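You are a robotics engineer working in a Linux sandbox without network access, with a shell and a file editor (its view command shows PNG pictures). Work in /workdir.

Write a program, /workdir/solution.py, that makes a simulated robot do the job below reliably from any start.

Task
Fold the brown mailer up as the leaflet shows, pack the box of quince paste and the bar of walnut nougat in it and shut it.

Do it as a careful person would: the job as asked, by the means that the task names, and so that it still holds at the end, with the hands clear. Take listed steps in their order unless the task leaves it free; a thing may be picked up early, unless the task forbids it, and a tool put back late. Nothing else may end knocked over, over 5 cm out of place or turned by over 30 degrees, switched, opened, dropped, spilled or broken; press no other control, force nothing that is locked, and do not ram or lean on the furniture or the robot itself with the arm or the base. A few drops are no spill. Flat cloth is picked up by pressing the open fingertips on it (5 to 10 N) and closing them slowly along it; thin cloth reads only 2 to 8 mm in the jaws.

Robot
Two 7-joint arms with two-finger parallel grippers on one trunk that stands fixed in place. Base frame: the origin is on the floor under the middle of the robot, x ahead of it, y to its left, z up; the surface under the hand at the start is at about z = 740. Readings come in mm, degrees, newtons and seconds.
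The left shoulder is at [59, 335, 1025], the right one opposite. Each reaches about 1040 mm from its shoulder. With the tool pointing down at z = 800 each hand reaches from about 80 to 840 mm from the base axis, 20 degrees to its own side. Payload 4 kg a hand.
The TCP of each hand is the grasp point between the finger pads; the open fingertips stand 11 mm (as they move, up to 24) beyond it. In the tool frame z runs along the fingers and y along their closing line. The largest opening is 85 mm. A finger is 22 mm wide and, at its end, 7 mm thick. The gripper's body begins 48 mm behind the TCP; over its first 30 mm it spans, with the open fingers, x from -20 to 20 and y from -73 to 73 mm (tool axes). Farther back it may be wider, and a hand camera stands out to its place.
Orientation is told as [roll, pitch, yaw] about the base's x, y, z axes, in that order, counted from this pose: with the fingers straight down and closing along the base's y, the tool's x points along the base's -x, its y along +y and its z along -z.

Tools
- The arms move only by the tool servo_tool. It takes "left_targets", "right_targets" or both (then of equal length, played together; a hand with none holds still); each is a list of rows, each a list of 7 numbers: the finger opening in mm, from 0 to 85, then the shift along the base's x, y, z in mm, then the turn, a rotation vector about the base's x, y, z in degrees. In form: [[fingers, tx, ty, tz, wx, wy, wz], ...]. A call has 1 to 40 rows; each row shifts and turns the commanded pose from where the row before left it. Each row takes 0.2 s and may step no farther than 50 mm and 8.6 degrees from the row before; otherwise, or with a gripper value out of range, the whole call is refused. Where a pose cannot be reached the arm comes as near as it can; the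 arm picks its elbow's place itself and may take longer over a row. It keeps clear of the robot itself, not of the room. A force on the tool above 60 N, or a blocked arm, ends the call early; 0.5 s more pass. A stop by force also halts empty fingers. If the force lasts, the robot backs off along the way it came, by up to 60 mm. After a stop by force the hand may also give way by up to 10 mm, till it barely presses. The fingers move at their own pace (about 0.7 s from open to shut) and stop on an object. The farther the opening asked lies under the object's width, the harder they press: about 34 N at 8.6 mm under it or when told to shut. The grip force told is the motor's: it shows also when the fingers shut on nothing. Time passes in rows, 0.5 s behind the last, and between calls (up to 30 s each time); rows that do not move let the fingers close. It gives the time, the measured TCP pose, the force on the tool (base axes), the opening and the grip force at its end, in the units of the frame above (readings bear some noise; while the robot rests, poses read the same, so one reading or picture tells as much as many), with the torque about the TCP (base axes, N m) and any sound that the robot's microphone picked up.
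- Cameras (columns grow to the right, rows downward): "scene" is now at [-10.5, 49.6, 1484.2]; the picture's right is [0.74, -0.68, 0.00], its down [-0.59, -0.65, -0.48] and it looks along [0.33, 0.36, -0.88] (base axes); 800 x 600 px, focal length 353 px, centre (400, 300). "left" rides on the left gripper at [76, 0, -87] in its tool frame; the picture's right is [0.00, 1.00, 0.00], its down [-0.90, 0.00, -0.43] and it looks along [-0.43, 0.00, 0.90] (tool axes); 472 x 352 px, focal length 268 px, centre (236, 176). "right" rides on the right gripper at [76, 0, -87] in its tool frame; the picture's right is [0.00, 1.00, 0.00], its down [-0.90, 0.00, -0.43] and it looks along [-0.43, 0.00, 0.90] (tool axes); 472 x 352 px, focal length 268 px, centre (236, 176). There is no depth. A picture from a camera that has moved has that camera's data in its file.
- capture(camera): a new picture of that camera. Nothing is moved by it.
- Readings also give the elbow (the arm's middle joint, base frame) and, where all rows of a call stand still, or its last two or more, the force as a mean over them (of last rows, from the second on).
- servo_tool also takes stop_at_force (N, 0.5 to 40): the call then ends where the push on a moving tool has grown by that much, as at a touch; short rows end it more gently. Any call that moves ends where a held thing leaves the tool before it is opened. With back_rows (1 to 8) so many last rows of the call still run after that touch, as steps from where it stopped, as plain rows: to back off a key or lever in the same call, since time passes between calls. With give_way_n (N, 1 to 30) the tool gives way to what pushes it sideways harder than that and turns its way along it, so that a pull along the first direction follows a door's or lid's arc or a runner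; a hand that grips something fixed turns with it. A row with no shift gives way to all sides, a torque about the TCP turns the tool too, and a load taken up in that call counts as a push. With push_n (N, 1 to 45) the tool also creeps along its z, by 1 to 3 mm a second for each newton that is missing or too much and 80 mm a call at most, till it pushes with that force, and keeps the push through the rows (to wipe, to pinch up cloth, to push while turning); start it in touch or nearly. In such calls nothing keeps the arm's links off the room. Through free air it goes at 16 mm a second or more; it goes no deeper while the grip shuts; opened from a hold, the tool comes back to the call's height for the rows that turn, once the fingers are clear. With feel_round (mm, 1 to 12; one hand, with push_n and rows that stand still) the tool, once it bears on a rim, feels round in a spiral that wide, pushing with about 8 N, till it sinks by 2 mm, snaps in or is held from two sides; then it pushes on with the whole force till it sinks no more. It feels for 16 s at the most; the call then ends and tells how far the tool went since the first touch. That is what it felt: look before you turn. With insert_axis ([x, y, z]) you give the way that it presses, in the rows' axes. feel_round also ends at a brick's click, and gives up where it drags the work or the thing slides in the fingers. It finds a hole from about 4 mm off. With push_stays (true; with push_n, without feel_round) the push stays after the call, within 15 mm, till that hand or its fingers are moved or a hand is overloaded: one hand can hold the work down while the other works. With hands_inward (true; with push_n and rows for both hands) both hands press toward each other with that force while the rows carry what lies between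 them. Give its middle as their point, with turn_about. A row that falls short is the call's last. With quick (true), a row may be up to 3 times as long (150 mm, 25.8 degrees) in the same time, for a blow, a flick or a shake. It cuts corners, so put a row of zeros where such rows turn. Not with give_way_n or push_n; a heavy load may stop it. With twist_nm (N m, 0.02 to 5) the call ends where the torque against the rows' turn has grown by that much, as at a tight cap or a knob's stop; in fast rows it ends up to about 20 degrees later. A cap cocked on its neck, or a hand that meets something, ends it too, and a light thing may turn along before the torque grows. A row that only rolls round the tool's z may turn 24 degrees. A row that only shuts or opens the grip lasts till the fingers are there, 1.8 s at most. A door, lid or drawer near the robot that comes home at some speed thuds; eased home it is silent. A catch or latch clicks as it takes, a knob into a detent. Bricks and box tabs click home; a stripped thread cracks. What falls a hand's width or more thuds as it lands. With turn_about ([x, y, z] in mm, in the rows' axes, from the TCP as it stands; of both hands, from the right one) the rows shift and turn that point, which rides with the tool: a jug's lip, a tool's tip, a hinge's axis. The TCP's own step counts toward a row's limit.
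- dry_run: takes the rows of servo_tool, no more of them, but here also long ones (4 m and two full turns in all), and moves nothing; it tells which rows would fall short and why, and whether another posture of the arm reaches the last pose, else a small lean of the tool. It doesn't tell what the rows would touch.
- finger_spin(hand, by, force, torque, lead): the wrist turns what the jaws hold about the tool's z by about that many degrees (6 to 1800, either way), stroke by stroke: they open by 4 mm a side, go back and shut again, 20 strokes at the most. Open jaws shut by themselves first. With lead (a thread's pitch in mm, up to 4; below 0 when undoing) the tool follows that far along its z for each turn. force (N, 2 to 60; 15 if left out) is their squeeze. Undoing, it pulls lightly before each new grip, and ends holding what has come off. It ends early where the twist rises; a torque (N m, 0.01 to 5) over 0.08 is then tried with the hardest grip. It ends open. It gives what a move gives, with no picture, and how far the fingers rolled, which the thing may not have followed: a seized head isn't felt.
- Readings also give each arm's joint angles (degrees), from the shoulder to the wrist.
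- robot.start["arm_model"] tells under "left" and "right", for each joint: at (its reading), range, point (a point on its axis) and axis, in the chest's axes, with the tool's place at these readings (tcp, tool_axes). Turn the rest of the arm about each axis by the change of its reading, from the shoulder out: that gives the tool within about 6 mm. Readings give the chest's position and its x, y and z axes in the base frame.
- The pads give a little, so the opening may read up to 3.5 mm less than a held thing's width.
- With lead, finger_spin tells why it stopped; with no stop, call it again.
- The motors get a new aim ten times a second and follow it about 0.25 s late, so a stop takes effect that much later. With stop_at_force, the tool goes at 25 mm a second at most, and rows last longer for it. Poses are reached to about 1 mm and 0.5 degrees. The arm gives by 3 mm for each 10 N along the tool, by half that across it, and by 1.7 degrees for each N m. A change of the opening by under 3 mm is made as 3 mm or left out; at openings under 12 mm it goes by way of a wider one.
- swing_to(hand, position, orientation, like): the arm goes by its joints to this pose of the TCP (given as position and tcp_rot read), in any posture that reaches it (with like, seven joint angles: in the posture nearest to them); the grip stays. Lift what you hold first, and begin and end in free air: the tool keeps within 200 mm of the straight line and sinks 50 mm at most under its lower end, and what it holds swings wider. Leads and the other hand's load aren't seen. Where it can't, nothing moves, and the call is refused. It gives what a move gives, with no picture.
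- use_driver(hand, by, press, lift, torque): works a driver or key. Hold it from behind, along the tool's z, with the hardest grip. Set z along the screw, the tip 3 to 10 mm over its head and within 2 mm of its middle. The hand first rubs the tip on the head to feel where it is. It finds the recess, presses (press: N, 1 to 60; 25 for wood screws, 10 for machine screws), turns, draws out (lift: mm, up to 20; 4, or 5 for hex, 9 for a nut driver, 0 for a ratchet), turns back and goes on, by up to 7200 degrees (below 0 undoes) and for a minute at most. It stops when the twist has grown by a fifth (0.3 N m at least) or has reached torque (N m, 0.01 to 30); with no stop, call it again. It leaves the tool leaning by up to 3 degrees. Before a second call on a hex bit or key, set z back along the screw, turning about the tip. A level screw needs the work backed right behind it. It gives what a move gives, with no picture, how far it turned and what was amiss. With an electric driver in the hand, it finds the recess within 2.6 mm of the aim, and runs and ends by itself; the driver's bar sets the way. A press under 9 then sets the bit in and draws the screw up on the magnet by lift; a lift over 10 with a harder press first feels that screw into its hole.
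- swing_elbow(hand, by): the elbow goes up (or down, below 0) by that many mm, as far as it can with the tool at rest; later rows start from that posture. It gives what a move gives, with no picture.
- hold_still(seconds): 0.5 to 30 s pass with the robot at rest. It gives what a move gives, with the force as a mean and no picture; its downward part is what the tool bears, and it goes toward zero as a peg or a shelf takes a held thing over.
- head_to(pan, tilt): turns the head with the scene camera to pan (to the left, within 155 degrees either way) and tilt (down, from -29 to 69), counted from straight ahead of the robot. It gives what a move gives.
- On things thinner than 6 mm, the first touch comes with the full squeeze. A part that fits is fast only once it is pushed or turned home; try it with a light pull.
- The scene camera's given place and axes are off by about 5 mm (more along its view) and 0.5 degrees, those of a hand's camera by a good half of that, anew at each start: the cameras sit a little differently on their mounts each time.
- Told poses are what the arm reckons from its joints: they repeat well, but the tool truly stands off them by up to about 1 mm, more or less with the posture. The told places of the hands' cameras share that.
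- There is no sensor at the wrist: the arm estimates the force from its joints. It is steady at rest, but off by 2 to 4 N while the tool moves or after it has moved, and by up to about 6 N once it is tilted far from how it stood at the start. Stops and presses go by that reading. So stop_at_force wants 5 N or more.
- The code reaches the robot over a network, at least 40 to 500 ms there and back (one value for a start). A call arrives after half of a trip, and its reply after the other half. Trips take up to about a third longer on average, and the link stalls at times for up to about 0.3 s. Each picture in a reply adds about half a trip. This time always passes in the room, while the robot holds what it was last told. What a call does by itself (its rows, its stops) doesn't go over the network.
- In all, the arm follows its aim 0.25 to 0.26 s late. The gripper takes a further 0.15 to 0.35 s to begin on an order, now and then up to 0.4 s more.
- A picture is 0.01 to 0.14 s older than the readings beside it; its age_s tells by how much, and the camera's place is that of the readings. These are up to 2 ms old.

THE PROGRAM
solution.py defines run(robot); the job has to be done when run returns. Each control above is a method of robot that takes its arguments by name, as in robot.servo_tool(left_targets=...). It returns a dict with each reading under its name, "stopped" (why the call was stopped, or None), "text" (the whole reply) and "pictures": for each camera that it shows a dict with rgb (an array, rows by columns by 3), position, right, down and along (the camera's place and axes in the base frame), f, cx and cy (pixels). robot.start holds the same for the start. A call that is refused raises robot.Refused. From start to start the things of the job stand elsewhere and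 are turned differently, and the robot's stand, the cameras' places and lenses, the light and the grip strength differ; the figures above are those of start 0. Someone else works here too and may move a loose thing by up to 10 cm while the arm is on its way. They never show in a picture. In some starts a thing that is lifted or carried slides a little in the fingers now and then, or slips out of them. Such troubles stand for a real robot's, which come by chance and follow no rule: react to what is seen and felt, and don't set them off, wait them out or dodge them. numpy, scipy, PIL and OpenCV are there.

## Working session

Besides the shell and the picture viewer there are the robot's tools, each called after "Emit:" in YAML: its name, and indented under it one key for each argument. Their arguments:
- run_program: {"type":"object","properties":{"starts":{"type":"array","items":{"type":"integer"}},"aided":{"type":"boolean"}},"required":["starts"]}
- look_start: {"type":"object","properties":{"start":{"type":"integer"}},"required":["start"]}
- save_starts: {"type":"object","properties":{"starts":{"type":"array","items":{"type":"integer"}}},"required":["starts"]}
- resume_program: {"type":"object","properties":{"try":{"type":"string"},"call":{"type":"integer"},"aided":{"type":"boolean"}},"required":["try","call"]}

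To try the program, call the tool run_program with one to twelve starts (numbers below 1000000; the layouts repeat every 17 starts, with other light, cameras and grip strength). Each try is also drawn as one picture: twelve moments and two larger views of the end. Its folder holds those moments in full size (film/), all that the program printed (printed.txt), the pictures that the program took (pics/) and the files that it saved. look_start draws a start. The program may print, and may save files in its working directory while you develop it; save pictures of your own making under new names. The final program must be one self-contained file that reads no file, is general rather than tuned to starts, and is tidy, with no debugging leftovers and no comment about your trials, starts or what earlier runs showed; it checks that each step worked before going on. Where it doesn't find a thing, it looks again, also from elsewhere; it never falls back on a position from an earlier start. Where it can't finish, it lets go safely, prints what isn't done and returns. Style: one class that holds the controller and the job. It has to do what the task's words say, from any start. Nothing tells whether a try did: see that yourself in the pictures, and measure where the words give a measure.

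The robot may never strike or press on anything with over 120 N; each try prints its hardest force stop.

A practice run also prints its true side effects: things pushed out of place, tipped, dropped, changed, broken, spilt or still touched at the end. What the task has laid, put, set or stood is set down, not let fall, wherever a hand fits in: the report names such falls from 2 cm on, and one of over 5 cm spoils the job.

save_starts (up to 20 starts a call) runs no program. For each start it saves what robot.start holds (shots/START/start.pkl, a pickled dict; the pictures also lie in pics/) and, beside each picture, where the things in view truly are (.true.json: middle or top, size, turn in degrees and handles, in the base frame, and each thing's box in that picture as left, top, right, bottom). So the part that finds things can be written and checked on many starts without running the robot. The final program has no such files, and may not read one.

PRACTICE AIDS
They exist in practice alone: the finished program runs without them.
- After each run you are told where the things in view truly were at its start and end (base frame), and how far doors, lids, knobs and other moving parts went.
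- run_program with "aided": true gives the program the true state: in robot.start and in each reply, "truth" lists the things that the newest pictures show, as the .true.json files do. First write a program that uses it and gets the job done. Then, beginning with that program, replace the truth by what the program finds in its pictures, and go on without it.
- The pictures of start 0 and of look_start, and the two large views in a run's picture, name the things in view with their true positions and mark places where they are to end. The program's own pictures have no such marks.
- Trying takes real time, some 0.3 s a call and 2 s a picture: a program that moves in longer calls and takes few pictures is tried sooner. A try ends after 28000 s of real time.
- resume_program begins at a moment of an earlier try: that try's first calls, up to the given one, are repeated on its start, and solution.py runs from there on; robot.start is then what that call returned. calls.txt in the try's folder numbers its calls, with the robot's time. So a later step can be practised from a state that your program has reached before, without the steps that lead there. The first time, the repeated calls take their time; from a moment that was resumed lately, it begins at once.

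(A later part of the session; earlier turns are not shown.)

```bash
cd /workdir; cat src/p3.py src/p4.py src/dbg.py; cat mk mv.sh last ex/m2.py
```

```text
    # ------------------------------------------------------------------ making room

    def until(self, done, action, what, tries=3):
        """Repeats an action, which ends with a look at its result, until it has worked."""
        for _ in range(tries):
            if done():
                return
            action()
        if not done():
            raise RuntimeError(f'could not {what}')

    def choose_work_spots(self):
        """Places that both hands reach: one for the flat blank, one for the half-made box."""
        def bodies(place):
            finger_room = [rectangle(280, 332, -62, 42)]
            return mailer_panels(place, self.bends) + [on_table(place, prism(outline, 0, 0))
                                                       for outline in finger_room]

        def cost(place):
            hit = (plan_mask(bodies(place)) * self.blocked).sum()
            return 3 * hit + abs(place[1] - 245) + 3 * abs(place[0] - x - 10)

        x = max(self.front_edge + 143, 345)
        y = max(self.right_edge + 245, 221)
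        self.blank_spot = min((vec(x + dx, y + dy, 0) for dx in (0, 5, 10)
                               for dy in range(0, 121, 8)), key=cost)
        self.box_spot = vec(495, max(self.right_edge + 245, 240), 0)
        room = plan_mask(bodies(self.blank_spot) + bodies(self.box_spot)) > 0
        return (grown(room, 20) * plan_mask([block(TRAY, self.tray)])).any()

    def locate(self, name, expected):
        """Finds the tray or a sweet from above; where it is gone, from higher up as well."""
        height = 230 if name == TRAY else 150
        for higher in (0, 130, None):
            if higher is None:
                self.travel(LEFT, pose((400, 620, TABLE + 340), -180))
                expected = self.find_thing(self.view('scene'), name)
                if expected is None:
                    break
            place = self.find_thing(self.look(expected, -180, height + (higher or 0)), name)
            if place is not None:
                return place
        raise RuntimeError(f'the {name} was not found')

    def slide_tray(self, goal, by_its_end=False):
        """Slides the tray over the table by its rim, until it is seen to be at the goal."""
        def miss():
            self.tray[2] = goal[2] + wrap(self.tray[2] - goal[2], 180)
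            return abs(self.tray - goal) / (10, 10, 4)

        def slide():
            if by_its_end:
                spot, yaw = (-119, -47), -270
            elif abs(self.tray[2] + goal[2]) < 180:
                spot, yaw = (-60, 69), -180
            else:
                spot, yaw = (60, -69), -360

            def rim(place, gap, grip=None):
                return self.at((*spot, 5.5), yaw, gap=gap, grip=grip, place=place)

            self.travel(LEFT, raised(rim(self.tray, 26), 25))
            if self.move(LEFT, rim(self.tray, 26), mm=4, stop_at_force=10):
                self.move(LEFT, *[rim(self.tray, 4, 0)] * 3)
                if self.gap(LEFT) > 1:
                    front = min(self.tray[0], goal[0])
                    corner = (front, *(goal[1:] if goal[0] > front else self.tray[1:]))
                    if abs(self.tray[0] - goal[0]) < 150:
                        corner = goal
                    self.move(LEFT, rim(corner, 4, 0), rim(goal, 4, 0), mm=15, degrees=4)
                    self.tray = goal.copy()
                self.set_jaws(LEFT, 26)
            self.tray = self.locate(TRAY, self.tray)

        self.tray = self.locate(TRAY, self.tray)
        self.until(lambda: miss().max() < 1, slide, 'slide the tray', 4)

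    def drag_blank(self, goal):
        """Drags the flat blank to the goal with two fingertips pressed on it."""
        def miss():
            self.place[2] = wrap(self.place[2])
            return goal - self.place

        def drag():
            step = np.clip(miss(), (-120, -220, -35), (120, 220, 35))
            if step[0] < -30:
                step[1:] *= (0.3, 0)  # away from what stands behind it, before it turns
            stroke = 1.25 * step + np.clip(step, (-3, -3, -3), (3, 3, 3))  # the fingertips slip
            yaw = wrap(self.place[2] + 230 - 90, 180) - 230 - self.place[2]
            start = self.at((65, 0, -2), yaw, gap=85)
            self.travel(LEFT, raised(start, 15))
            self.move(LEFT, start, mm=5)
            self.move(LEFT, self.at((65, 0, -2), yaw, gap=85, place=self.place + stroke),
                      mm=12, degrees=3)
            self.place = self.place + step
            self.check_blank()

        self.until(lambda: (abs(miss()) < (5, 9, 3.5)).all(), drag, 'drag the blank', 10)

    def blank_view(self, yaw, height=340):
        return self.look(on_table(self.place, (60, 0, 0)), yaw, height)

    def check_blank(self):
        view = self.blank_view(-90)
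        place = self.find_blank(view)
        if place is None:
            self.survey()
            view = self.blank_view(-90)
        else:
            self.place = place
        self.fit_mailer([view])
        self.note('blank', None)

    def calibrate(self):
        """Views of the blank from three sides tell how the left camera sits on its mount."""
        views = [self.blank_view(yaw, height)
                 for yaw, height in ((-90, 340), (-180, 280), (-270, 340))]
        self.fit_mailer(views, calibrate=True)
        self.note('calibrated', self.camera_error)

    # ------------------------------------------------------------------ folding the walls

    def pin(self, hand, q, force=36):
        """Holds the blank down with closed fingers. The blank goes along if they creep."""
        self.travel(hand, raised(q, 12), CLEAR if hand == LEFT else 130)
        self.move(hand, raised(q, 1.5), mm=6)
        before = self.measured(hand)
        self.press(hand, force)
        self.place[:2] += (self.measured(hand) - before)[:2]

    def feel_edge(self, hand, finger, reach, way, push):
        """Presses a fingertip on the table and against a flap's edge.

        finger(x, z) is the pose at x from the hinge. Gives the heights of the table and the
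        distance of the edge, as felt.
        """
        self.move(hand, finger(reach + 8, 10))
        self.move(hand, finger(reach + 8, -2.5), mm=4)
        ground = self.measured(hand)[2] - TABLE
        felt = reach
        for _ in range(2):
            self.move(hand, finger(felt - push, ground - 2), mm=3)
            lag = (self.measured(hand) - self.aim[hand])[:2] @ unit(way + self.place[2])
            felt = np.clip(felt - push + lag, reach - 4, reach + 4)
            if lag > push - 2.5:
                break
        self.note('edge', (ground, felt, lag))
        return ground, felt

    def fold_front_wall(self):
        def finger(x, z, lean=0):
            return self.at((-56.5 - x, -30, z), 0, (-lean, 0), offset=(-11, 0))

        def behind(angle, radius, lean):
            return finger(*(chain((radius, 1.5), (angle, -90)) + (0, 1.5)), lean)

        self.swing(LEFT, self.at((42, -30, 200), -90, (15, 0)), 45)
        self.pin(LEFT, self.at((42, -30, CARD), -90, (15, 0)))
        self.travel(RIGHT, finger(72, 100), 0)
        ground, edge = self.feel_edge(RIGHT, finger, 64.5, 180, 11)
        self.place[:2] += unit(self.place[2]) * (64.5 - edge)
        self.move(RIGHT, *[finger(*((64.5 - push) * unit(angle) + (0, ground)))
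                           for angle, push in ((10, 11), (20, 11), (30, 10), (45, 7))], mm=2.5)
        self.move(RIGHT, finger(60, 28), finger(72, 18), finger(72, 4), mm=8)
        self.move(RIGHT, *[finger(*((64.5 - push) * unit(angle) - (0, 13)))
                           for angle, push in ((16, 6), (30, 6), (45, 5), (60, 3), (75, 2))], mm=5)
        self.move(RIGHT, behind(90, 50, 0), behind(105, 50, 5), behind(120, 48, 12),
                  behind(135, 46, 18), behind(147, 45, 22), mm=5)
        self.move(RIGHT, behind(157, 45, 22), behind(167, 45, 22), mm=3)
        self.move(RIGHT, finger(-25, 42, 18), finger(-5, 50, 10), finger(35, 60), finger(45, 120),
                  mm=12)
        self.park_right()
        self.check_mailer({'front wall': range(0, 100, 8)}, (40, 0), -90)

    def fold_back_wall(self):
        """Lifts the far edge of the lid, takes the lid by its wing and folds it over."""
        def finger(x, z):
            return self.at((56.5 + x, -10, z), -360, offset=(11, 0))

        def hand(x, z, lean, gap=70, grip=None):
            return self.at((56.5 + x, 110, z), -90, (lean, 0), gap, (0, gap / 2), grip)

        def pushing(wall, lid, lean, overlap=32):
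            return hand(*(chain((65, 94), (wall, lid)) - overlap * unit(90 - lean) + (0, 1.5)),
                        lean)

        def holding(wall, along=62, gap=CARD, grip=0, lean=0):
            return hand(*(chain((65, along), (wall, 90 - wall - lean)) + 1.5), lean, gap, grip)

        self.swing(LEFT, finger(200, 280), 60)
        self.pin(RIGHT, self.at((-22, -10, 5), 0, (-12, 0)))
        self.move(LEFT, finger(241, 150))
        ground, edge = self.feel_edge(LEFT, finger, 233.5, 0, 9)
        self.place[:2] += unit(self.place[2]) * (edge - 233.5)
        self.move(LEFT, *[finger(*(radius * unit(angle) + (0, ground))) for angle, radius in
                          ((4, 225), (8, 225), (14, 225), (22, 224), (28, 222))], mm=4)
        self.move(LEFT, finger(228, 50), finger(240, 30), finger(240, 3), mm=15)
        self.move(LEFT, *[finger(*(228 * unit(angle) - (0, 17)))
                          for angle in (5, 12, 20, 30, 40, 55)], mm=10)
        self.move(LEFT, *[finger(*(radius * unit(angle) - (0, 17)))
                          for angle, radius in ((40, 232), (25, 236), (15, 245))],
                  finger(235, 130), finger(220, 200), mm=25)
        self.swing(LEFT, hand(180, 200, 12), 45)
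        self.move(LEFT, hand(175, 30, 12), hand(168, 5, 12), mm=30)
        self.move(LEFT, pushing(8, 14, 12, 34), pushing(18, 24, 12), pushing(34, 31, 8),
                  pushing(52, 36, 0), mm=10)
        self.move(LEFT, holding(52, gap=10, grip=10), jaw=8)
        self.move(LEFT, *[holding(52)] * 4)
        if self.gap(LEFT) > 1.2:
            self.move(LEFT, holding(62, 65), holding(75, 68), holding(90, 69), mm=5)
            for along in range(62, 40, -5):
                self.move(LEFT, holding(90, along), mm=4)
                if self.force(LEFT)[2] > 5:
                    break
            along = self.measured(LEFT)[2] - TABLE - 66
            self.move(LEFT, *[holding(wall, along) for wall in (90, 105, 120, 130, 140, 150, 160)],
                      mm=5)
            self.move(LEFT, *[holding(wall, along) for wall in (140, 125, 110, 95)],
                      holding(80, along, lean=8), mm=10, degrees=4)
            self.bends['back wall'] = 72
        self.set_jaws(LEFT, 20)
        self.move(LEFT, raised(self.aim[LEFT], 10) + np.r_[70 * unit(self.place[2] + 90), [0] * 8])
        self.park_right()
        self.check_mailer({'back wall': range(0, 100, 8), 'lid': range(-20, 50, 8),
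                           'front wall': ()}, (40, 0), -90, 300)

    def fold_ear(self, hand, end):
        side, way = SIGN[hand], 1 if end == 'back' else -1
        cos, sin = unit(self.bends[f'{end} wall'] - (4 if end == 'front' else 0))
        up, inward, out = vec(way * cos, 0, sin), vec(-way * sin, 0, cos), vec(0, side, 0)

        def behind(angle, clear=0, radius=38):
            along = unit(angle) @ (out, inward)
            normal = unit(angle - 90) @ (out, inward)
            finger = 11 * abs(normal[0]) + 5 * abs(side * normal[1] - normal[2])
            point = (way * 56.5, side * 90, 1.5) + 30 * up + radius * along
            return self.at(point + normal * (1.5 + clear + finger), YAW_ALONG[hand], (0, side * 45))

        self.move(hand, raised(behind(-20, 24, 68), 90), behind(-20, 24, 68), behind(-20, 20))
        self.move(hand, *map(behind, (-20, 0, 20, 45, 70, 90, 110, 130, 145, 160)), mm=7)
        self.move(hand, behind(130, 4), behind(100, 4), behind(70, 8), behind(70, 30),
                  raised(behind(70, 45), 70), mm=15)
        self.bends[f'{hand} {end} ear'] = 76

    def fold_ears(self, hand):
        beside = self.at((0, SIGN[hand] * 220, 160), YAW_ALONG[hand], (0, SIGN[hand] * 45))
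        if hand == LEFT:
            self.travel(LEFT, self.at((60, 230, 200), -90))
            self.swing(LEFT, beside, 60)
            self.pin(RIGHT, self.at((-15, -10, 5), 0, (-8, 0)))
        else:
            self.swing(LEFT, self.at((-5, 50, CLEAR), -90), 45)
            self.pin(LEFT, self.at((-5, 50, CARD), -90))
            self.travel(RIGHT, beside, 0)
        for end in ('back', 'front'):
            if self.bends[f'{hand} {end} ear'] < 55:
                self.fold_ear(hand, end)
        self.park_right()
        self.check_mailer({f'{hand} back ear': range(0, 100, 15), 'back wall': (), 'lid': (),
                           f'{hand} front ear': range(0, 100, 15), 'front wall': ()},
                          (10, 0), -90 if hand == LEFT else -270, 300)

    def crease_side_wall(self, hand):
        """Lifts a side wall by its edge and creases its inner half down."""
        side = SIGN[hand]

        def finger(y, z, lean=0, gap=0, thickness=6.5):
            return self.at((0, side * (93.2 + y), z), YAW_ALONG[hand], (0, side * lean), gap,
                           (0, -side * (gap / 2 + thickness)))

        def at_edge(outer, top, inner, push, lean=0):
            point = chain((65.1, 6.9, 62 - push), (outer, top, inner)) + (edge - 134, 1.5)
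            return finger(*(point - 14 * unit(90 - lean)), lean)

        def face(outer, inner, down=41):
            return chain((65.1, 6.9, down, 1.5), (outer, 10, inner, -90)) + (0, 1.5)

        ground, edge = self.feel_edge(hand, finger, 134.5, 90 * side, 10)
        self.move(hand, *[finger(*((edge - 62, ground) + (62 - push) * unit(angle))) for angle, push
                          in ((10, 10), (20, 10), (30, 9), (42, 7), (52, 6))], mm=2.5)
        self.move(hand, finger(128, 32), finger(142, 20), finger(142, ground + 4), mm=10)
        self.move(hand, at_edge(0, 0, 16, 3), at_edge(3, 8, 25, 3), at_edge(12, 8, 33, 2, 5),
                  at_edge(28, 8, 38, 1, 10), mm=5)
        self.move(hand, finger(*face(48, 38), 10), finger(*face(64, 42), 10, 12),
                  finger(*face(77, 50), 10, 40), mm=7, jaw=5)
        self.move(hand, finger(*face(84, 70), 10, 48), finger(*face(85, 86), 8, 48), mm=6, jaw=5)
        y, z = face(86, 105, 35)
        self.move(hand, finger(y, z, 0, 9.5 - y, 0), mm=3, jaw=3)
        away = finger(*face(77, 55), 10, 60, 22)
        self.move(hand, finger(*face(85, 86), 8, 48), away, raised(away, 70), mm=12, jaw=6)

    def hold_ears(self):
        """The open left hand presses on the left ears and so stands both long walls up."""
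        def on_ears(wall, higher=-0.5):
            x, z = chain((47.5, 48), (wall, 90)) + (56.5, 1.5)
            return self.at((0, 97, z + higher), -90, gap=2 * x - 7)

        self.rise(LEFT, 140)
        self.move(LEFT, on_ears(62, 70), on_ears(62, 8))
        self.move(LEFT, *map(on_ears, (62, 70, 78, 85, 90)), mm=3, jaw=4)
        self.press(LEFT, 22)

    def latch_side_wall(self, hand):
        """Forks the creased wall, folds it double and presses its tabs home with the palm."""
        side, tilt = SIGN[hand], 37

        def behind(outer, lean=25, gap=56, back=0):
            y, z = chain((52, 1.5), (outer, -90)) + (0, 1.5) + back * unit(outer - lean)
            return self.at((28, side * (93.2 + y), z), YAW_ALONG[hand],
                           (0, side * (lean + 90 - outer)), gap, (0, side * gap / 2))

        def fork(gap, z, tilt=tilt, y=1.5, grip=None):
            return self.at((28, side * (93.2 + y), z + 11 * unit(tilt)[1]), YAW_ALONG[hand],
                           (-tilt, 0), gap, (0, side * gap / 2), grip)

        def push(depth, grip, mm):
            q = raised(self.aim[hand], -depth)
            q[:2] += self.force(hand)[:2] / 2
            q[GRIP] = grip
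            self.move(hand, q, mm=mm)

        self.move(hand, raised(behind(50, back=70), 50), behind(46, back=70), behind(46), mm=20)
        self.move(hand, *map(behind, (55, 65, 75, 83, 91)), mm=6)
        self.move(hand, behind(91, 12, 46), fork(35, 53, 0), mm=5, jaw=4, degrees=4)
        self.move(hand, fork(31, 46, 10), fork(30, 34), fork(30, 27), mm=5, jaw=4, degrees=5)
        self.move(hand, fork(21, 20), fork(15, 14), mm=2, jaw=3)
        if hand == RIGHT:
            self.rise(LEFT, 170)
        self.clicked = False
        self.move(hand, fork(10, 12, grip=8.3), mm=0.5)
        for _ in range(9):
            push(5, 8.3, 2)
            if self.clicked or self.force(hand)[2] > 38:
                break
        for grip in (13, 5, 13, 5, 13):
            push(1, grip, 0.4)
            if self.clicked and grip == 13:
                break
        z = self.measured(hand)[2] - TABLE - 11 * unit(tilt)[1]
        self.move(hand, fork(16, z, y=4.5), fork(30, 25, y=12), mm=5)
        self.rise(hand, 130)
        if self.clicked:
            self.bends.update({f'{hand} {name}': 90 for name in (
                'outer wall', 'wall top', 'inner wall', 'front ear', 'back ear')})
            self.bends.update({'front wall': 90, 'back wall': 90, 'lid': -15})

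    def hold_wall(self, hand, x=0, tilt=0, slide_to=None):
        """Takes a finished side wall in the jaws and presses the box down by it."""
        def grasp(gap, grip=None):
            return self.at((x, SIGN[hand] * 89.8, 30), YAW_ALONG[hand], (-tilt, 0), gap, grip=grip)

        self.travel(hand, raised(grasp(30), 80), CLEAR if hand == LEFT else 130)
        self.move(hand, grasp(30), mm=25)
        self.move(hand, *[grasp(10, 0)] * 2)
        if not 6 < self.gap(hand) < 14:
            raise RuntimeError(f'the {hand} wall is not where it was seen')
        if slide_to is not None:
            self.place = slide_to.copy()
            self.move(hand, grasp(10, 0), mm=15, degrees=4)
        self.press(hand, 30)
        self.place[:2] += (self.measured(hand) - grasp(10))[:2]

    def let_go_of_wall(self, hand):
        self.sync(hand)
        self.move(hand, raised(self.aim[hand], 10))
        self.set_jaws(hand, 26)
        self.rise(hand, 150)

    def fold_side_wall(self, hand):
        side = SIGN[hand]
        if hand == RIGHT:
            self.swing(LEFT, self.at((-5, 50, CLEAR), -90), 45)
            self.pin(LEFT, self.at((-5, 50, CARD), -90))
            self.travel(RIGHT, self.at((0, -240, 120), 0), 0)
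        else:
            self.travel(LEFT, self.at((0, 300, 200), -90))
            self.hold_wall(RIGHT, slide_to=self.box_spot)
            self.swing(LEFT, self.at((0, 240, 140), -360), 60)
        self.crease_side_wall(hand)
        if hand == RIGHT:
            self.hold_ears()
        self.latch_side_wall(hand)
        if hand == LEFT:
            self.let_go_of_wall(RIGHT)
        self.park_right()
        self.check_mailer({'lid': (), 'tuck flap': ()}, (10, 0), -270, 300)

    # ------------------------------------------------------------------ the job

    def make_room(self):
        self.survey()
        seen_from_afar = self.place.copy()
        self.check_blank()
        shift = (self.place - seen_from_afar)[:2]
        if np.linalg.norm(shift) < 20:
            self.front_edge, self.right_edge = (self.front_edge, self.right_edge) + shift
            self.blocked = np.roll(self.blocked, np.round(shift / PLAN_STEP).astype(int), (1, 0))
        self.blank_home = self.place.copy()
        tray_in_the_way = self.choose_work_spots()
        self.note('spots', (self.front_edge, self.right_edge, *self.blank_spot))
        if tray_in_the_way:
            self.tray_home = self.locate(TRAY, self.tray)
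            self.tray_home[2] = wrap(self.tray_home[2], 180)
            side = min(self.right_edge + 80, self.blank_spot[1] - 190)
            self.slide_tray(vec(self.blank_spot[0] + 362, side, 0))
        self.drag_blank(self.blank_spot)
        self.calibrate()

    def fold_walls(self):
        bends = self.bends
        self.until(lambda: bends['front wall'] > 65, self.fold_front_wall, 'fold the front wall')
        self.until(lambda: bends['back wall'] > 58, self.fold_back_wall, 'fold the back wall')
        for hand in (LEFT, RIGHT):
            self.until(lambda: min(bends[f'{hand} front ear'], bends[f'{hand} back ear']) > 55,
                       lambda: self.fold_ears(hand), f'fold the {hand} ears')
        for hand in (RIGHT, LEFT):
            self.until(lambda: bends[f'{hand} inner wall'] == 90,
                       lambda: self.fold_side_wall(hand), f'lock the {hand} wall', 1)



# ---- practice only
import pickle, time, sys, copy, zlib, base64
STATE=None
SHORT={'back wall':'B','front wall':'F','right back ear':'rbe','left back ear':'lbe','right front ear':'rfe','left front ear':'lfe','right outer wall':'rO','left outer wall':'lO','right wall top':'rT','left wall top':'lT','right inner wall':'rI','left inner wall':'lI','lid':'L','right lid wing':'rW','left lid wing':'lW','tuck flap':'T'}
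def ff(v,d=0): return '('+','.join(f'{x:.{d}f}' for x in v)+')'
class Dbg(MailerJob):
    def __init__(s,robot):
        s.T={}; s.n=0; s.state={}; s.out=open('moves.txt','w',1); s.log=[]; s.seen=[]; s.take(robot.start); super().__init__(robot)
    def take(s,r):
        s.seen=[t['name'] for t in r.get('truth') or []]
        for t in r.get('truth') or []: s.T[t['name']]=t
    def call(s,control,**kw):
        r=super().call(control,**kw); s.n+=1; s.take(r)
        if control=='capture':
            s.log.append(dict(n=s.n,cam=kw['camera'],pic=r['pictures'][kw['camera']],T=dict(s.T),seen=s.seen,place=s.place.copy(),bends=dict(s.bends),err=s.camera_error.copy()))
        return r
    def move(s,hand,*a,**k):
        ok=super().move(hand,*a,**k); f=sys._getframe(1)
        while f.f_code.co_name in('move','press','rise','travel','set_jaws','push'): f=f.f_back
        t=s.reading['text']; x=('' if ok else ' !!'+str(s.reading['stopped'])[:70]+''.join(l[:160] for l in t.split('\n') if 'reach' in l))+''.join(' '+l[:60] for l in t.split('\n') if l.startswith('heard'))
        s.show(f'{f.f_code.co_name}:{f.f_lineno}',hand,x,quiet=ok or 'stop_at_force' in k); return ok
    def swing(s,hand,*a):
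        super().swing(hand,*a); s.show('swing',hand,ff(s.reading[hand+'_joint angles']),quiet=True)
    def note(s,tag,v):
        if tag=='check': s.show(tag,'',' SEEN '+' '.join(f'{SHORT[k]}{s.bends[k]:.0f}' for k in v))
        elif v is None or np.ndim(v): s.show(tag,'','' if v is None else ff(v,1),quiet=tag=='edge')
    def mark(s,what):
        s.state[s.n]={k:copy.deepcopy(v) for k,v in vars(s).items() if k not in('robot','log','state','out')}; s.state[s.n]['reading']={k:v for k,v in s.reading.items() if k!='pictures'}; print(f'[{s.n}] ---- {what}')
    def until(s,done,action,what,*a):
        if done(): return
        s.mark(what)
        n=[0]
        def act():
            n[0]+=1
            if n[0]>1 and 'drag' not in what: print('RETRY',what)
            action()
        super().until(done,act,what,*a)
    def true(s,name='brown mailer'):
        m=s.T[name]; return vec(*m['centre'][:2],wrap(m['yaw']+90*(name=='brown mailer')))
    def show(s,tag,h='',extra='',quiet=False):
        t=f'[{s.n}] {tag}'
        for h in ([h] if h in SIGN else SIGN if h else []):
            M=turn(0,0,s.place[2]).T
            t+=f" {h[0]}{ff(M@(s.measured(h)[:3]-on_table(s.place,(0,0,0))),1)} F{ff(M@s.force(h))} g{s.gap(h)}"
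        if 'brown mailer' in s.T:
            t+=f" | d{ff(s.true()-s.place,1 if 'check' in tag or 'calib' in tag else 0)} "+' '.join(f"{v}{s.T['brown mailer '+k]['now']:.0f}" for k,v in SHORT.items() if 'brown mailer '+k in s.seen and abs(s.T['brown mailer '+k]['now'])>2.4)
        t+=extra; s.out.write(t+'\n')
        if not quiet: print(t)
def run(robot):
    c=Dbg(robot)
    if STATE:
        vars(c).update(pickle.loads(zlib.decompress(base64.b64decode(STATE)))); c.take(robot.start)
    try: job(c); c.mark('end')
    except RuntimeError as e: print('GAVE UP',e)
    finally: pickle.dump(c.log,open('log.pkl','wb')); pickle.dump(c.state,open('state.pkl','wb'))
#!/bin/bash
# mk JOB [RUN CALL]
cd /workdir; cat src/p[0-9].py src/dbg.py ex/$1.py > solution.py
if [ -n "$2" ]; then python - <<P >> solution.py
import pickle,glob,zlib,base64
print('STATE=',base64.b64encode(zlib.compress(pickle.dumps(pickle.load(open(glob.glob('runs/$2*/state.pkl')[0],'rb'))[$3]))))
P
fi
python -m py_compile solution.py
#!/bin/bash
# mv.sh RUN FROM TO
awk -F'[][]' -v a=$2 -v b=$3 '$2>=a && $2<=b' $(ls -d /workdir/runs/$1*/ | tail -1)moves.txt | cut -c1-${4:-190}
#!/bin/bash
cat $(ls -d runs/* | tail -1)/printed.txt
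def job(c):
    c.make_room(); c.fold_walls()
```

```bash
cd /workdir; ./mv.sh 077 36 188 170
```

```text
[36] calibrated | d(1.0,1.1,0.0) (-2.1,-1.8,4.8,0.1,-0.0,0.1)
[38] swing:350 l(41.8,-29.8,199.3) F(2,-3,-0) g0.0 | d(1,1,0) 
[38] swing l(41.8,-29.8,199.3) F(2,-3,-0) g0.0 | d(1,1,0) (-18,42,-60,84,27,86,-131)
[39] pin:707 l(41.9,-30.5,15.3) F(-0,-1,1) g0.0 | d(1,1,0) 
[40] pin:708 l(42.1,-30.1,5.4) F(-0,-0,-0) g0.0 | d(1,1,0) 
[41] pin:710 l(41.7,-30.3,2.2) F(1,4,38) g0.0 | d(1,1,0) 
[42] fold_front_wall:741 r(-128.4,-30.0,100.4) F(-1,-1,0) g0.0 | d(1,1,0) 
[43] feel_edge:719 r(-128.6,-29.9,10.3) F(0,-2,1) g0.0 | d(1,1,0) 
[44] feel_edge:720 r(-128.9,-30.2,-0.8) F(-1,-3,4) g0.0 | d(1,1,0) 
[45] feel_edge:724 r(-121.5,-28.9,-0.5) F(-14,-5,7) g0.0 | d(1,1,0) 
[45] edge | d(1,1,0) (-0.8,65.0,11.5)
[46] fold_front_wall:744 r(-96.8,-29.6,41.1) F(-3,-0,0) g0.0 | d(2,1,0) 
[47] fold_front_wall:746 r(-128.4,-29.8,4.3) F(-0,-1,-0) g0.0 | d(2,1,0) 
[48] fold_front_wall:747 r(-72.5,-30.4,48.2) F(-2,-2,0) g0.0 | d(2,1,0) 
[49] fold_front_wall:749 r(-19.8,-30.2,27.3) F(-2,-1,0) g0.0 | d(2,1,0) 
[50] fold_front_wall:751 r(-13.1,-29.7,13.7) F(-1,-1,0) g0.0 | d(2,1,0) 
[51] fold_front_wall:752 r(-101.3,-30.1,120.6) F(0,-1,0) g0.0 | d(2,1,0) 
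[52] park_right:307 r(-101.5,-29.3,130.1) F(0,-1,1) g0.0 | d(2,1,0) 
[53] park_right:308 r(-37.7,-721.8,310.1) F(-1,0,0) g0.0 | d(2,0,0) 
[54] look:526 l(34.3,20.4,262.2) F(1,-0,1) g85.2 | d(2,0,0) 
[55] check | d(0.7,-0.5,0.1)  SEEN F-1
[57] swing:350 l(42.0,-29.8,200.0) F(1,-2,-0) g0.0 | d(1,-1,0) 
[57] swing l(42.0,-29.8,200.0) F(1,-2,-0) g0.0 | d(1,-1,0) (-18,42,-60,84,27,86,-131)
[58] pin:707 l(41.4,-31.2,14.8) F(-0,-2,0) g0.0 | d(1,-1,0) 
[59] pin:708 l(41.2,-30.6,3.9) F(1,-1,-0) g0.0 | d(1,-1,0) 
[60] pin:710 l(41.9,-30.5,2.4) F(2,1,37) g0.0 | d(1,-1,0) 
[61] fold_front_wall:741 r(-127.9,-29.4,100.8) F(0,-0,1) g0.0 | d(0,-1,0) 
[62] feel_edge:719 r(-128.8,-28.8,9.7) F(-0,-2,1) g0.0 | d(0,-1,0) 
[63] feel_edge:720 r(-128.4,-29.3,-0.6) F(-0,-1,5) g0.0 | d(0,-1,0) 
[64] feel_edge:724 r(-122.7,-28.7,-0.5) F(-16,-5,8) g0.0 | d(0,-1,0) 
[64] edge | d(0,-1,0) (-0.6,66.2,12.7)
[65] fold_front_wall:744 r(-106.6,-28.6,40.7) F(-12,-3,5) g0.0 | d(2,-1,0) F39
[66] fold_front_wall:746 r(-128.1,-29.6,3.5) F(-2,-1,1) g0.0 | d(2,-1,0) F16
[67] fold_front_wall:747 r(-74.7,-28.7,48.0) F(-5,-3,-0) g0.0 | d(2,-1,0) F74
[68] fold_front_wall:749 r(-19.8,-28.7,33.3) F(-6,-3,9) g0.0 | d(2,-1,0) F139 rfe-7 lfe-7
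[69] fold_front_wall:751 r(-14.3,-28.7,25.8) F(-9,-6,19) g0.0 | d(2,-1,0) F150 rfe-35 lfe-35
[70] fold_front_wall:752 r(-100.9,-29.4,120.6) F(-1,-2,1) g0.0 | d(2,-1,0) F81 rfe-24 lfe-24
[71] park_right:307 r(-101.9,-29.2,129.2) F(-1,-1,1) g0.0 | d(2,-1,0) F81 rfe-24 lfe-24
[72] park_right:308 r(-37.9,-722.5,310.3) F(0,-1,-0) g0.0 | d(2,-1,0) F81 rfe-24 lfe-24
[73] look:526 l(34.4,20.7,262.3) F(0,-2,0) g85.6 | d(1,-1,0) F81 rfe-24 lfe-24
[74] check | d(0.5,-0.0,-0.0) F81 rfe-24 lfe-24 SEEN F81
[76] swing:350 l(256.8,-9.0,280.6) F(1,-2,-2) g0.0 | d(0,-0,-0) F81
[76] swing l(256.8,-9.0,280.6) F(1,-2,-2) g0.0 | d(0,-0,-0) F81(-2,56,-63,31,50,106,156)
[77] pin:707 r(-22.6,-8.9,17.3) F(-1,-1,-0) g0.0 | d(0,-0,-0) F81 rfe-24 lfe-24
[78] pin:708 r(-22.9,-9.1,7.4) F(-1,-2,0) g0.0 | d(0,-0,-0) F81 rfe-24 lfe-24
[79] pin:710 r(-20.2,-6.1,3.8) F(-10,-11,31) g0.0 | d(2,2,-0) F81 rfe-24 lfe-24
[80] fold_back_wall:774 l(297.0,-8.9,151.4) F(-0,-1,-1) g0.0 | d(-0,-1,-0) F81 rfe-24 lfe-24
[81] feel_edge:719 l(298.6,-9.0,10.1) F(0,-2,0) g0.0 | d(-0,-1,-0) F81 rfe-24 lfe-24
[82] feel_edge:720 l(298.8,-9.5,-0.5) F(2,-3,4) g0.0 | d(-0,-1,-0) F81 rfe-24 lfe-24
[83] feel_edge:724 l(289.8,-8.7,-0.4) F(18,-5,0) g0.0 | d(-0,-1,-0) F81 rfe-24 lfe-24
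[83] edge | d(-0,-1,-0) F81 rfe-24 lfe-24(-0.5,233.3,8.8)
[84] fold_back_wall:777 l(257.0,-8.2,105.5) F(7,-3,3) g0.0 | d(-0,0,-0) B5 F81 rfe-24 lfe-24 L28 T9
[85] fold_back_wall:779 l(297.5,-10.0,4.2) F(-0,-1,-1) g0.0 | d(1,0,-0) F81 rfe-24 lfe-24 L8
[86] fold_back_wall:780 l(188.8,-9.6,170.4) F(0,-1,-2) g0.0 | d(1,0,-0) B26 F81 rfe-24 lfe-24 L37 T5
[87] fold_back_wall:782 l(277.6,-9.8,200.1) F(-1,-3,-3) g0.0 | d(1,0,-0) B8 F81 rfe-24 lfe-24
[89] swing:350 l(236.5,110.3,200.4) F(2,-2,-1) g70.8 | d(1,0,-0) B8 F81 rfe-24 lfe-24
[89] swing l(236.5,110.3,200.4) F(2,-2,-1) g70.8 | d(1,0,-0) B8 F81 rfe-24 lfe-24(-16,55,-48,48,35,100,-105)
[90] fold_back_wall:786 l(224.7,109.9,5.3) F(-1,-3,0) g70.8 | d(1,0,-0) B6 F81 rfe-24 lfe-24 L14
[91] fold_back_wall:787 l(100.5,110.1,114.2) F(2,-3,-2) g70.8 | d(1,0,-0) B53 F81 rfe-24 lfe-24 L35 lW5
[92] fold_back_wall:789 l(99.0,110.0,114.9) F(2,-1,-1) g9.6 | d(1,0,-0) B57 F81 rfe-24 lfe-24 L28 lW9 T-5
[93] fold_back_wall:790 l(98.3,109.9,113.8) F(-0,-0,-1) g3.2 | d(1,0,-0) B55 F81 rfe-24 lfe-24 L34 T-10
[94] fold_back_wall:792 l(61.4,110.0,136.7) F(5,-1,-7) g3.2 | d(1,1,-0) B81 F82 rfe-24 lfe-24 L4 T-9
[95] fold_back_wall:794 l(60.9,110.3,130.3) F(4,-2,-6) g3.2 | d(2,1,-0) B85 F81 rfe-24 lfe-24 L4 T-9
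[96] fold_back_wall:794 l(60.8,110.4,125.5) F(3,-0,-5) g3.2 | d(2,1,-0) B88 F81 rfe-24 lfe-24 L3 T-9
[97] fold_back_wall:794 l(61.8,110.7,125.4) F(2,1,5) g3.2 | d(2,1,-0) B87 F81 rfe-24 lfe-24 L4 T-9
[98] fold_back_wall:798 l(6.7,110.8,99.6) F(8,0,30) g3.2 | d(2,1,-0) B143 F81 rbe-16 lbe-16 rfe-24 lfe-24 L-53 T-6
[99] fold_back_wall:800 l(77.4,109.4,124.6) F(-3,-2,-6) g2.8 | d(3,1,-1) B84 F81 rbe-6 lbe-6 rfe-24 lfe-24 L-3 T-7
[100] fold_back_wall:803 l(77.7,109.6,124.6) F(-1,-1,1) g20.0 | d(3,1,-1) B88 F81 rbe-6 lbe-6 rfe-24 lfe-24 L-10
[101] fold_back_wall:804 l(77.4,180.0,134.0) F(0,-2,-1) g20.0 | d(3,1,-1) B69 F81 rbe-6 lbe-6 rfe-24 lfe-24 L-16
[102] park_right:307 r(-20.1,-12.3,106.5) F(-2,-1,0) g0.0 | d(3,0,-1) B69 F81 rbe-6 lbe-6 rfe-24 lfe-24 L-16
[103] park_right:308 r(-41.5,-725.0,309.6) F(-3,-1,0) g0.0 | d(3,0,-1) B69 F81 rbe-6 lbe-6 lfe-24 L-16
[104] look:526 l(39.3,24.8,299.7) F(0,-2,1) g85.2 | d(3,0,-1) B69 F81 rbe-6 lbe-6 rfe-24 lfe-24 L-16
[105] check | d(5.0,8.0,-0.9) B69 F81 rbe-6 lbe-6 rfe-24 lfe-24 L-16 SEEN B30 L62 F85
[107] swing:350 l(256.1,-9.8,280.3) F(1,-1,-0) g0.0 | d(5,8,-1) B69 F81 rbe-6 lbe-6 L-16
[107] swing l(256.1,-9.8,280.3) F(1,-1,-0) g0.0 | d(5,8,-1) B69 F81 rbe-6 lbe-6 L-16(-2,57,-64,31,51,106,156)
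[108] pin:707 r(-21.9,-8.7,17.7) F(-0,-2,1) g0.0 | d(5,8,-1) B69 F81 rbe-6 lbe-6 rfe-24 lfe-24 L-16
[109] pin:708 r(-21.9,-9.8,6.5) F(-1,-2,1) g0.0 | d(5,8,-1) B69 F81 rbe-6 lbe-6 rfe-24 lfe-24 L-16
[110] pin:710 r(-19.4,-6.3,3.9) F(-9,-11,33) g0.0 | d(7,10,-1) B68 F81 rbe-6 lbe-6 rfe-24 lfe-24 L-16
[111] fold_back_wall:774 l(296.7,-10.3,150.6) F(-0,-1,-0) g0.0 | d(4,7,-1) B68 F81 rbe-6 lbe-6 rfe-24 lfe-24 L-16
[112] feel_edge:719 l(297.1,-9.8,11.7) F(-1,-2,0) g0.0 | d(4,7,-1) B68 F81 rbe-6 lbe-6 rfe-24 lfe-24 L-16
[113] feel_edge:720 l(297.3,-10.1,-0.5) F(0,-3,4) g0.0 | d(4,7,-1) B68 F81 rbe-6 lbe-6 rfe-24 lfe-24 L-16
[114] feel_edge:724 l(281.2,-9.9,-0.4) F(3,-3,4) g0.0 | d(5,7,-1) B68 F81 rbe-6 lbe-6 rfe-24 lfe-24 L-16
[115] feel_edge:724 l(276.8,-10.3,-0.4) F(3,-3,5) g0.0 | d(5,7,-1) B68 F81 rbe-6 lbe-6 rfe-24 lfe-24 L-16
[115] edge | d(5,7,-1) B68 F81 rbe-6 lbe-6 rfe-24 lfe-24 L-16(-0.5,229.5,-0.2)
[116] fold_back_wall:777 l(252.7,-9.7,104.8) F(1,-1,-1) g0.0 | d(9,6,-1) B69 F81 rbe-6 lbe-6 rfe-24 lfe-24 L-16
[117] fold_back_wall:779 l(296.9,-9.3,4.3) F(-1,-2,-2) g0.0 | d(9,6,-1) B48 F81 rbe-6 lbe-6 rfe-24 lfe-24 L-21
[118] fold_back_wall:780 l(187.1,-9.6,170.9) F(-0,-4,0) g0.0 | d(9,7,-1) B72 F81 rbe-6 lbe-6 rfe-24 lfe-24 L-18
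[119] fold_back_wall:782 l(275.8,-9.9,201.6) F(0,-1,-2) g0.0 | d(9,7,-1) B58 F81 rbe-6 lbe-6 rfe-24 lfe-24 L-19
[121] swing:350 l(237.4,110.3,200.3) F(-0,-2,-2) g70.0 | d(9,7,-1) B58 F81 rbe-6 lbe-6 rfe-24 lfe-24 L-19
[121] swing l(237.4,110.3,200.3) F(-0,-2,-2) g70.0 | d(9,7,-1) B58 F81 rbe-6 lbe-6 rfe-24 lfe-24 L-19(-16,54,-47,49,34,100,-105)
[122] fold_back_wall:786 l(225.4,109.6,5.4) F(2,-2,1) g70.4 | d(9,7,-1) B19 F81 rfe-24 lfe-24 L-25
[123] fold_back_wall:787 l(100.3,109.2,114.5) F(1,-1,-1) g70.8 | d(9,7,-1) B96 F81 rbe-3 lbe-3 rfe-24 lfe-24 L-30
[124] fold_back_wall:789 l(98.6,109.0,115.4) F(0,0,2) g10.8 | d(9,7,-1) B80 F81 rbe-3 lbe-3 rfe-24 lfe-24 L-3
[125] fold_back_wall:790 l(97.9,109.0,113.7) F(-2,-1,0) g6.0 | d(9,7,-1) B69 F81 rbe-3 lbe-3 rfe-24 lfe-24 L16 T-10
[126] fold_back_wall:792 l(60.3,109.9,135.9) F(4,1,-8) g3.2 | d(10,8,-1) B89 F86 rbe-3 lbe-3 rfe-24 lfe-24 L-8 T-17
[127] fold_back_wall:794 l(59.8,109.8,130.0) F(3,0,-5) g3.2 | d(11,8,-1) B93 F83 rbe-3 lbe-3 rfe-24 lfe-24 L-9 T-17
[128] fold_back_wall:794 l(59.9,110.1,124.8) F(2,0,-4) g3.2 | d(11,8,-1) B96 F81 rbe-3 lbe-3 rfe-24 lfe-24 L-9 T-17
[129] fold_back_wall:794 l(60.2,110.2,120.0) F(3,-0,-4) g3.2 | d(11,8,-1) B98 F81 rbe-3 lbe-3 rfe-24 lfe-24 L-9 T-17
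[130] fold_back_wall:794 l(60.5,110.3,118.3) F(1,1,5) g3.2 | d(12,8,-1) B99 F81 rbe-3 lbe-3 rfe-24 lfe-24 L-9 T-18
[131] fold_back_wall:798 l(10.7,111.0,88.5) F(16,4,17) g3.2 | d(9,10,1) B144 F81 rbe-19 lbe-19 rfe-24 lfe-24 L-52 T-18
[132] fold_back_wall:800 l(76.6,110.8,116.4) F(0,-0,-7) g3.2 | d(10,9,1) B87 F81 rbe-6 lbe-6 rfe-24 lfe-24 L-7 T-18
[133] fold_back_wall:803 l(77.4,108.7,117.0) F(0,-3,-0) g20.0 | d(10,9,0) B86 F81 rbe-6 lbe-6 rfe-24 lfe-24 L-8 T-8
[134] fold_back_wall:804 l(77.3,178.1,127.2) F(-1,-1,-1) g20.0 | d(10,9,0) B70 F81 rbe-6 lbe-6 rfe-24 lfe-24 L-8
[135] park_right:307 r(-14.9,-13.4,105.9) F(-1,-1,0) g0.0 | d(10,9,0) B70 F81 rbe-6 lbe-6 rfe-24 L-8
[136] park_right:308 r(-37.1,-720.1,309.6) F(-1,-2,1) g0.0 | d(10,9,0) B70 F81 rbe-6 lbe-6 lfe-24 L-8 T-8
[137] look:526 l(39.3,25.9,300.0) F(1,-2,0) g85.2 | d(10,9,0) B70 F81 rbe-6 lbe-6 rfe-24 lfe-24 L-8 T-8
[138] check | d(28.6,0.3,-2.5) B70 F81 rbe-6 lbe-6 rfe-24 lfe-24 L-8 T-8 SEEN B52 L73 F113
[140] swing:350 l(256.8,-9.7,280.0) F(-1,-1,0) g0.0 | d(29,0,-3) B70 F81 rbe-6 lbe-6 L-8 T-8
[140] swing l(256.8,-9.7,280.0) F(-1,-1,0) g0.0 | d(29,0,-3) B70 F81 rbe-6 lbe-6 L-8 T-8(-8,54,-66,40,50,104,151)
[141] pin:707 r(-21.1,-6.8,29.3) F(-5,-5,18) g0.0 | d(31,2,-3) B69 F78 rbe-6 lbe-6 rfe-24 lfe-24 L-8 T-8
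[142] pin:708 r(-21.0,-6.6,29.3) F(-8,-12,33) g0.0 | d(31,2,-3) B69 F78 rbe-6 lbe-6 rfe-24 lfe-24 L-8 T-8
[143] pin:710 r(-21.0,-6.5,29.3) F(-8,-13,35) g0.0 | d(31,2,-3) B69 F78 rbe-6 lbe-6 rfe-24 lfe-24 L-8 T-8
[144] fold_back_wall:774 l(296.9,-10.8,151.7) F(-0,-1,1) g0.0 | d(31,2,-3) B69 F78 rbe-6 lbe-6 rfe-24 lfe-24 L-8 T-8
[145] feel_edge:719 l(297.2,-10.1,10.8) F(0,-1,-2) g0.0 | d(31,2,-3) B69 F78 rbe-6 lbe-6 rfe-24 lfe-24 L-8
[146] feel_edge:720 l(297.0,-10.2,-0.4) F(0,-2,2) g0.0 | d(31,2,-3) B69 F78 rbe-6 lbe-6 rfe-24 lfe-24 L-8
[147] feel_edge:724 l(281.6,-10.1,-0.6) F(3,-3,4) g0.0 | d(31,2,-3) B69 F78 rbe-6 lbe-6 rfe-24 lfe-24 L-8 T-8
[148] feel_edge:724 l(277.2,-10.2,-0.6) F(3,-3,5) g0.0 | d(31,2,-3) B69 F78 rbe-6 lbe-6 rfe-24 lfe-24 L-8 T-8
[148] edge | d(31,2,-3) B69 F78 rbe-6 lbe-6 rfe-24 lfe-24 L-8 T-8(-0.4,229.5,0.2)
[149] fold_back_wall:777 l(253.0,-11.2,104.8) F(1,-2,0) g0.0 | d(35,3,-3) B76 F78 rbe-6 lbe-6 rfe-24 lfe-24 L-7 T-7
[150] fold_back_wall:779 l(297.1,-11.0,3.5) F(1,-1,1) g0.0 | d(35,3,-3) B70 F78 rbe-6 lbe-6 rfe-24 lfe-24 L-7
[151] fold_back_wall:780 l(187.2,-10.2,169.9) F(-0,-1,-0) g0.0 | d(35,3,-3) B73 F78 rbe-6 rfe-24 lfe-24 L-6 T-7
[152] fold_back_wall:782 l(277.5,-11.0,199.3) F(1,-4,-0) g0.0 | d(35,3,-3) B57 F78 rbe-6 lbe-6 rfe-24 lfe-24 L-11 T-7
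[154] swing:350 l(236.5,109.6,200.1) F(1,-1,-0) g70.4 | d(36,3,-3) B57 F78 rbe-6 lbe-6 rfe-24 lfe-24 L-11 T-7
[154] swing l(236.5,109.6,200.1) F(1,-1,-0) g70.4 | d(36,3,-3) B57 F78 rbe-6 lbe-6 rfe-24 lfe-24 L-11 T-7(-22,51,-49,58,33,96,-108)
[155] fold_back_wall:786 l(233.0,111.8,10.7) F(14,-0,7) g72.0 | d(35,4,-2) B16 F78 rfe-24 lfe-24 L5 T-7
[157] fold_back_wall:787 l(96.7,110.2,113.2) F(2,-2,-1) g69.2 | d(33,5,-1) B74 F82 lbe-4 rfe-24 lfe-24 L24 lW5 T-8
[157] fold_back_wall:787 l(96.7,110.2,113.2) F(2,-2,-1) g69.2 | d(33,5,-1) B74 F82 lbe-4 rfe-24 lfe-24 L24 lW5 T-8
[158] fold_back_wall:789 l(95.3,110.5,113.2) F(1,-1,-0) g10.4 | d(33,5,-1) B84 F80 rbe-4 lbe-4 rfe-24 lfe-24 L4 lW10 T-14
[159] fold_back_wall:790 l(95.7,110.7,113.3) F(2,1,0) g3.2 | d(33,5,-1) B85 F81 rbe-4 lbe-4 rfe-24 lfe-24 L3 T-21
[160] fold_back_wall:792 l(56.1,111.7,134.7) F(3,3,-1) g3.2 | d(30,5,-1) B102 F95 rbe-4 lbe-5 rfe-24 lfe-24 rO3 lO4 L-28 T-22
[161] fold_back_wall:794 l(55.9,111.6,128.1) F(3,1,1) g3.2 | d(31,5,-1) B106 F92 rbe-5 lbe-5 rfe-24 lfe-24 rO3 lO3 L-30 T-22
[162] fold_back_wall:794 l(57.2,111.8,123.5) F(2,2,1) g3.2 | d(32,5,-1) B109 F90 rbe-5 lbe-5 rfe-24 lfe-24 rO3 lO3 L-30 T-22
[163] fold_back_wall:794 l(56.6,111.7,117.9) F(4,2,1) g3.2 | d(32,5,-1) B112 F87 rbe-5 lbe-5 rfe-24 lfe-24 L-31 T-22
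[164] fold_back_wall:794 l(56.6,112.0,113.2) F(3,1,1) g3.2 | d(33,5,-1) B115 F85 rbe-5 lbe-5 rfe-24 lfe-24 L-31 T-22
[165] fold_back_wall:794 l(56.4,111.7,108.3) F(5,4,0) g3.2 | d(33,5,-1) B118 F82 lbe-5 rfe-24 lfe-24 L-32 T-22
[166] fold_back_wall:798 l(4.7,117.3,79.3) F(11,15,31) g3.2 | d(16,12,8) B149 F94 rbe-25 lbe-25 rfe-24 lfe-24 L-57 lW-7 T-20
[167] fold_back_wall:800 l(71.7,106.2,107.0) F(-1,-9,5) g2.8 | d(-16,5,-4) B74 F82 rbe-12 lbe-12 rfe-24 lfe-24 L7 lW3 T-22
[168] fold_back_wall:803 l(71.6,106.0,107.9) F(0,-2,-0) g20.0 | d(-16,5,-4) B79 F81 rbe-12 lbe-12 rfe-24 lfe-24 L-7 T-10
[169] fold_back_wall:804 l(70.9,179.5,115.8) F(-1,-3,0) g20.0 | d(-16,5,-4) B76 F81 rbe-12 lbe-12 rfe-24 lfe-24 L-10
[170] park_right:307 r(-13.9,-9.7,117.7) F(1,-0,0) g0.0 | d(-18,5,-4) B76 F81 rbe-12 lbe-12 rfe-24 L-10 T-10
[171] park_right:308 r(-47.4,-726.8,309.2) F(-2,-2,0) g0.0 | d(-18,5,-4) B76 F81 rbe-12 lbe-12 lfe-24 L-10 T-10
[172] look:526 l(40.0,25.4,300.9) F(-0,-1,0) g85.2 | d(-18,5,-4) B76 F81 rbe-12 lbe-12 rfe-24 lfe-24 L-10 T-10
[173] check | d(2.8,-5.4,-0.0) B76 F81 rbe-12 lbe-12 rfe-24 lfe-24 L-10 T-10 SEEN B222 L-114 F118
[174] fold_ears:830 l(60.7,229.4,200.5) F(1,-1,-0) g0.0 | d(3,-5,-0) B76 F81 rbe-12 lbe-12 lfe-24 L-10 T-10
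[176] swing:350 l(0.9,219.8,160.1) F(-0,-2,-1) g0.0 | d(3,-5,-0) B76 F81 lbe-12 rfe-24 lfe-24 L-10 T-10
[176] swing l(0.9,219.8,160.1) F(-0,-2,-1) g0.0 | d(3,-5,-0) B76 F81 lbe-12 rfe-24 lfe-24 L-10 T-10(-82,59,-64,90,11,81,-157)
[177] pin:707 r(-15.9,-10.9,17.3) F(-1,-2,1) g0.0 | d(3,-5,-0) B76 F81 rbe-12 lbe-12 rfe-24 lfe-24 L-10
[178] pin:708 r(-15.9,-11.0,6.9) F(0,-2,1) g0.0 | d(3,-5,-0) B76 F81 rbe-12 lbe-12 rfe-24 lfe-24 L-10
[179] pin:710 r(-13.9,-8.0,3.1) F(-7,-15,36) g0.0 | d(4,-4,-0) B76 F81 rbe-12 lbe-12 rfe-24 lfe-24 L-11
[180] fold_ear:821 l(4.5,112.4,14.3) F(2,-4,-1) g0.0 | d(2,-7,-0) B76 F81 rbe-12 lbe-12 rfe-24 lfe-24 L-11
[181] fold_ear:822 l(16.9,119.9,7.1) F(-1,-2,4) g0.0 | d(5,-6,-1) B75 F81 rbe-12 lbe-12 rfe-24 lfe-24 L-11 !!stopped in row 11 (left hand): the force on the tool passed i
[182] fold_ear:823 l(27.8,114.1,7.2) F(-0,-2,4) g0.0 | d(11,-14,-3) B74 F81 rbe-12 lbe-12 rfe-24 lfe-24 L-11 !!stopped in row 4 (left hand): the force on the tool passed 
[183] fold_ear:821 l(-86.2,112.9,45.8) F(1,-3,-1) g0.0 | d(11,-14,-3) B74 F81 rbe-12 lbe-12 rfe-24 lfe-24 L-11
[184] fold_ear:822 l(-19.9,58.8,16.9) F(1,-0,-1) g0.0 | d(10,-20,-3) B73 F76 rbe-12 lbe-12 rfe-24 lfe140 L-12
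[185] fold_ear:823 l(-27.8,153.8,90.6) F(-2,-4,-2) g0.0 | d(10,-20,-2) B73 F76 rbe-12 lbe-12 rfe-24 lfe72 L-12
[186] park_right:307 r(-12.3,-9.1,129.3) F(-1,-2,1) g0.0 | d(10,-20,-2) B73 F76 lbe-12 rfe-24 lfe72 L-12 T-10
[187] park_right:308 r(16.8,-740.5,311.4) F(-2,-2,-0) g0.0 | d(10,-20,-2) B73 F76 lbe-12 rfe-24 lfe72 L-12 T-10
[188] look:526 l(-17.6,122.5,310.9) F(-0,-1,-0) g85.2 | d(10,-20,-2) B73 F76 lbe-12 rfe-24 lfe72 L-12 T-10 !!Noneleft hand out of reach, approached as far as the arm can:
```

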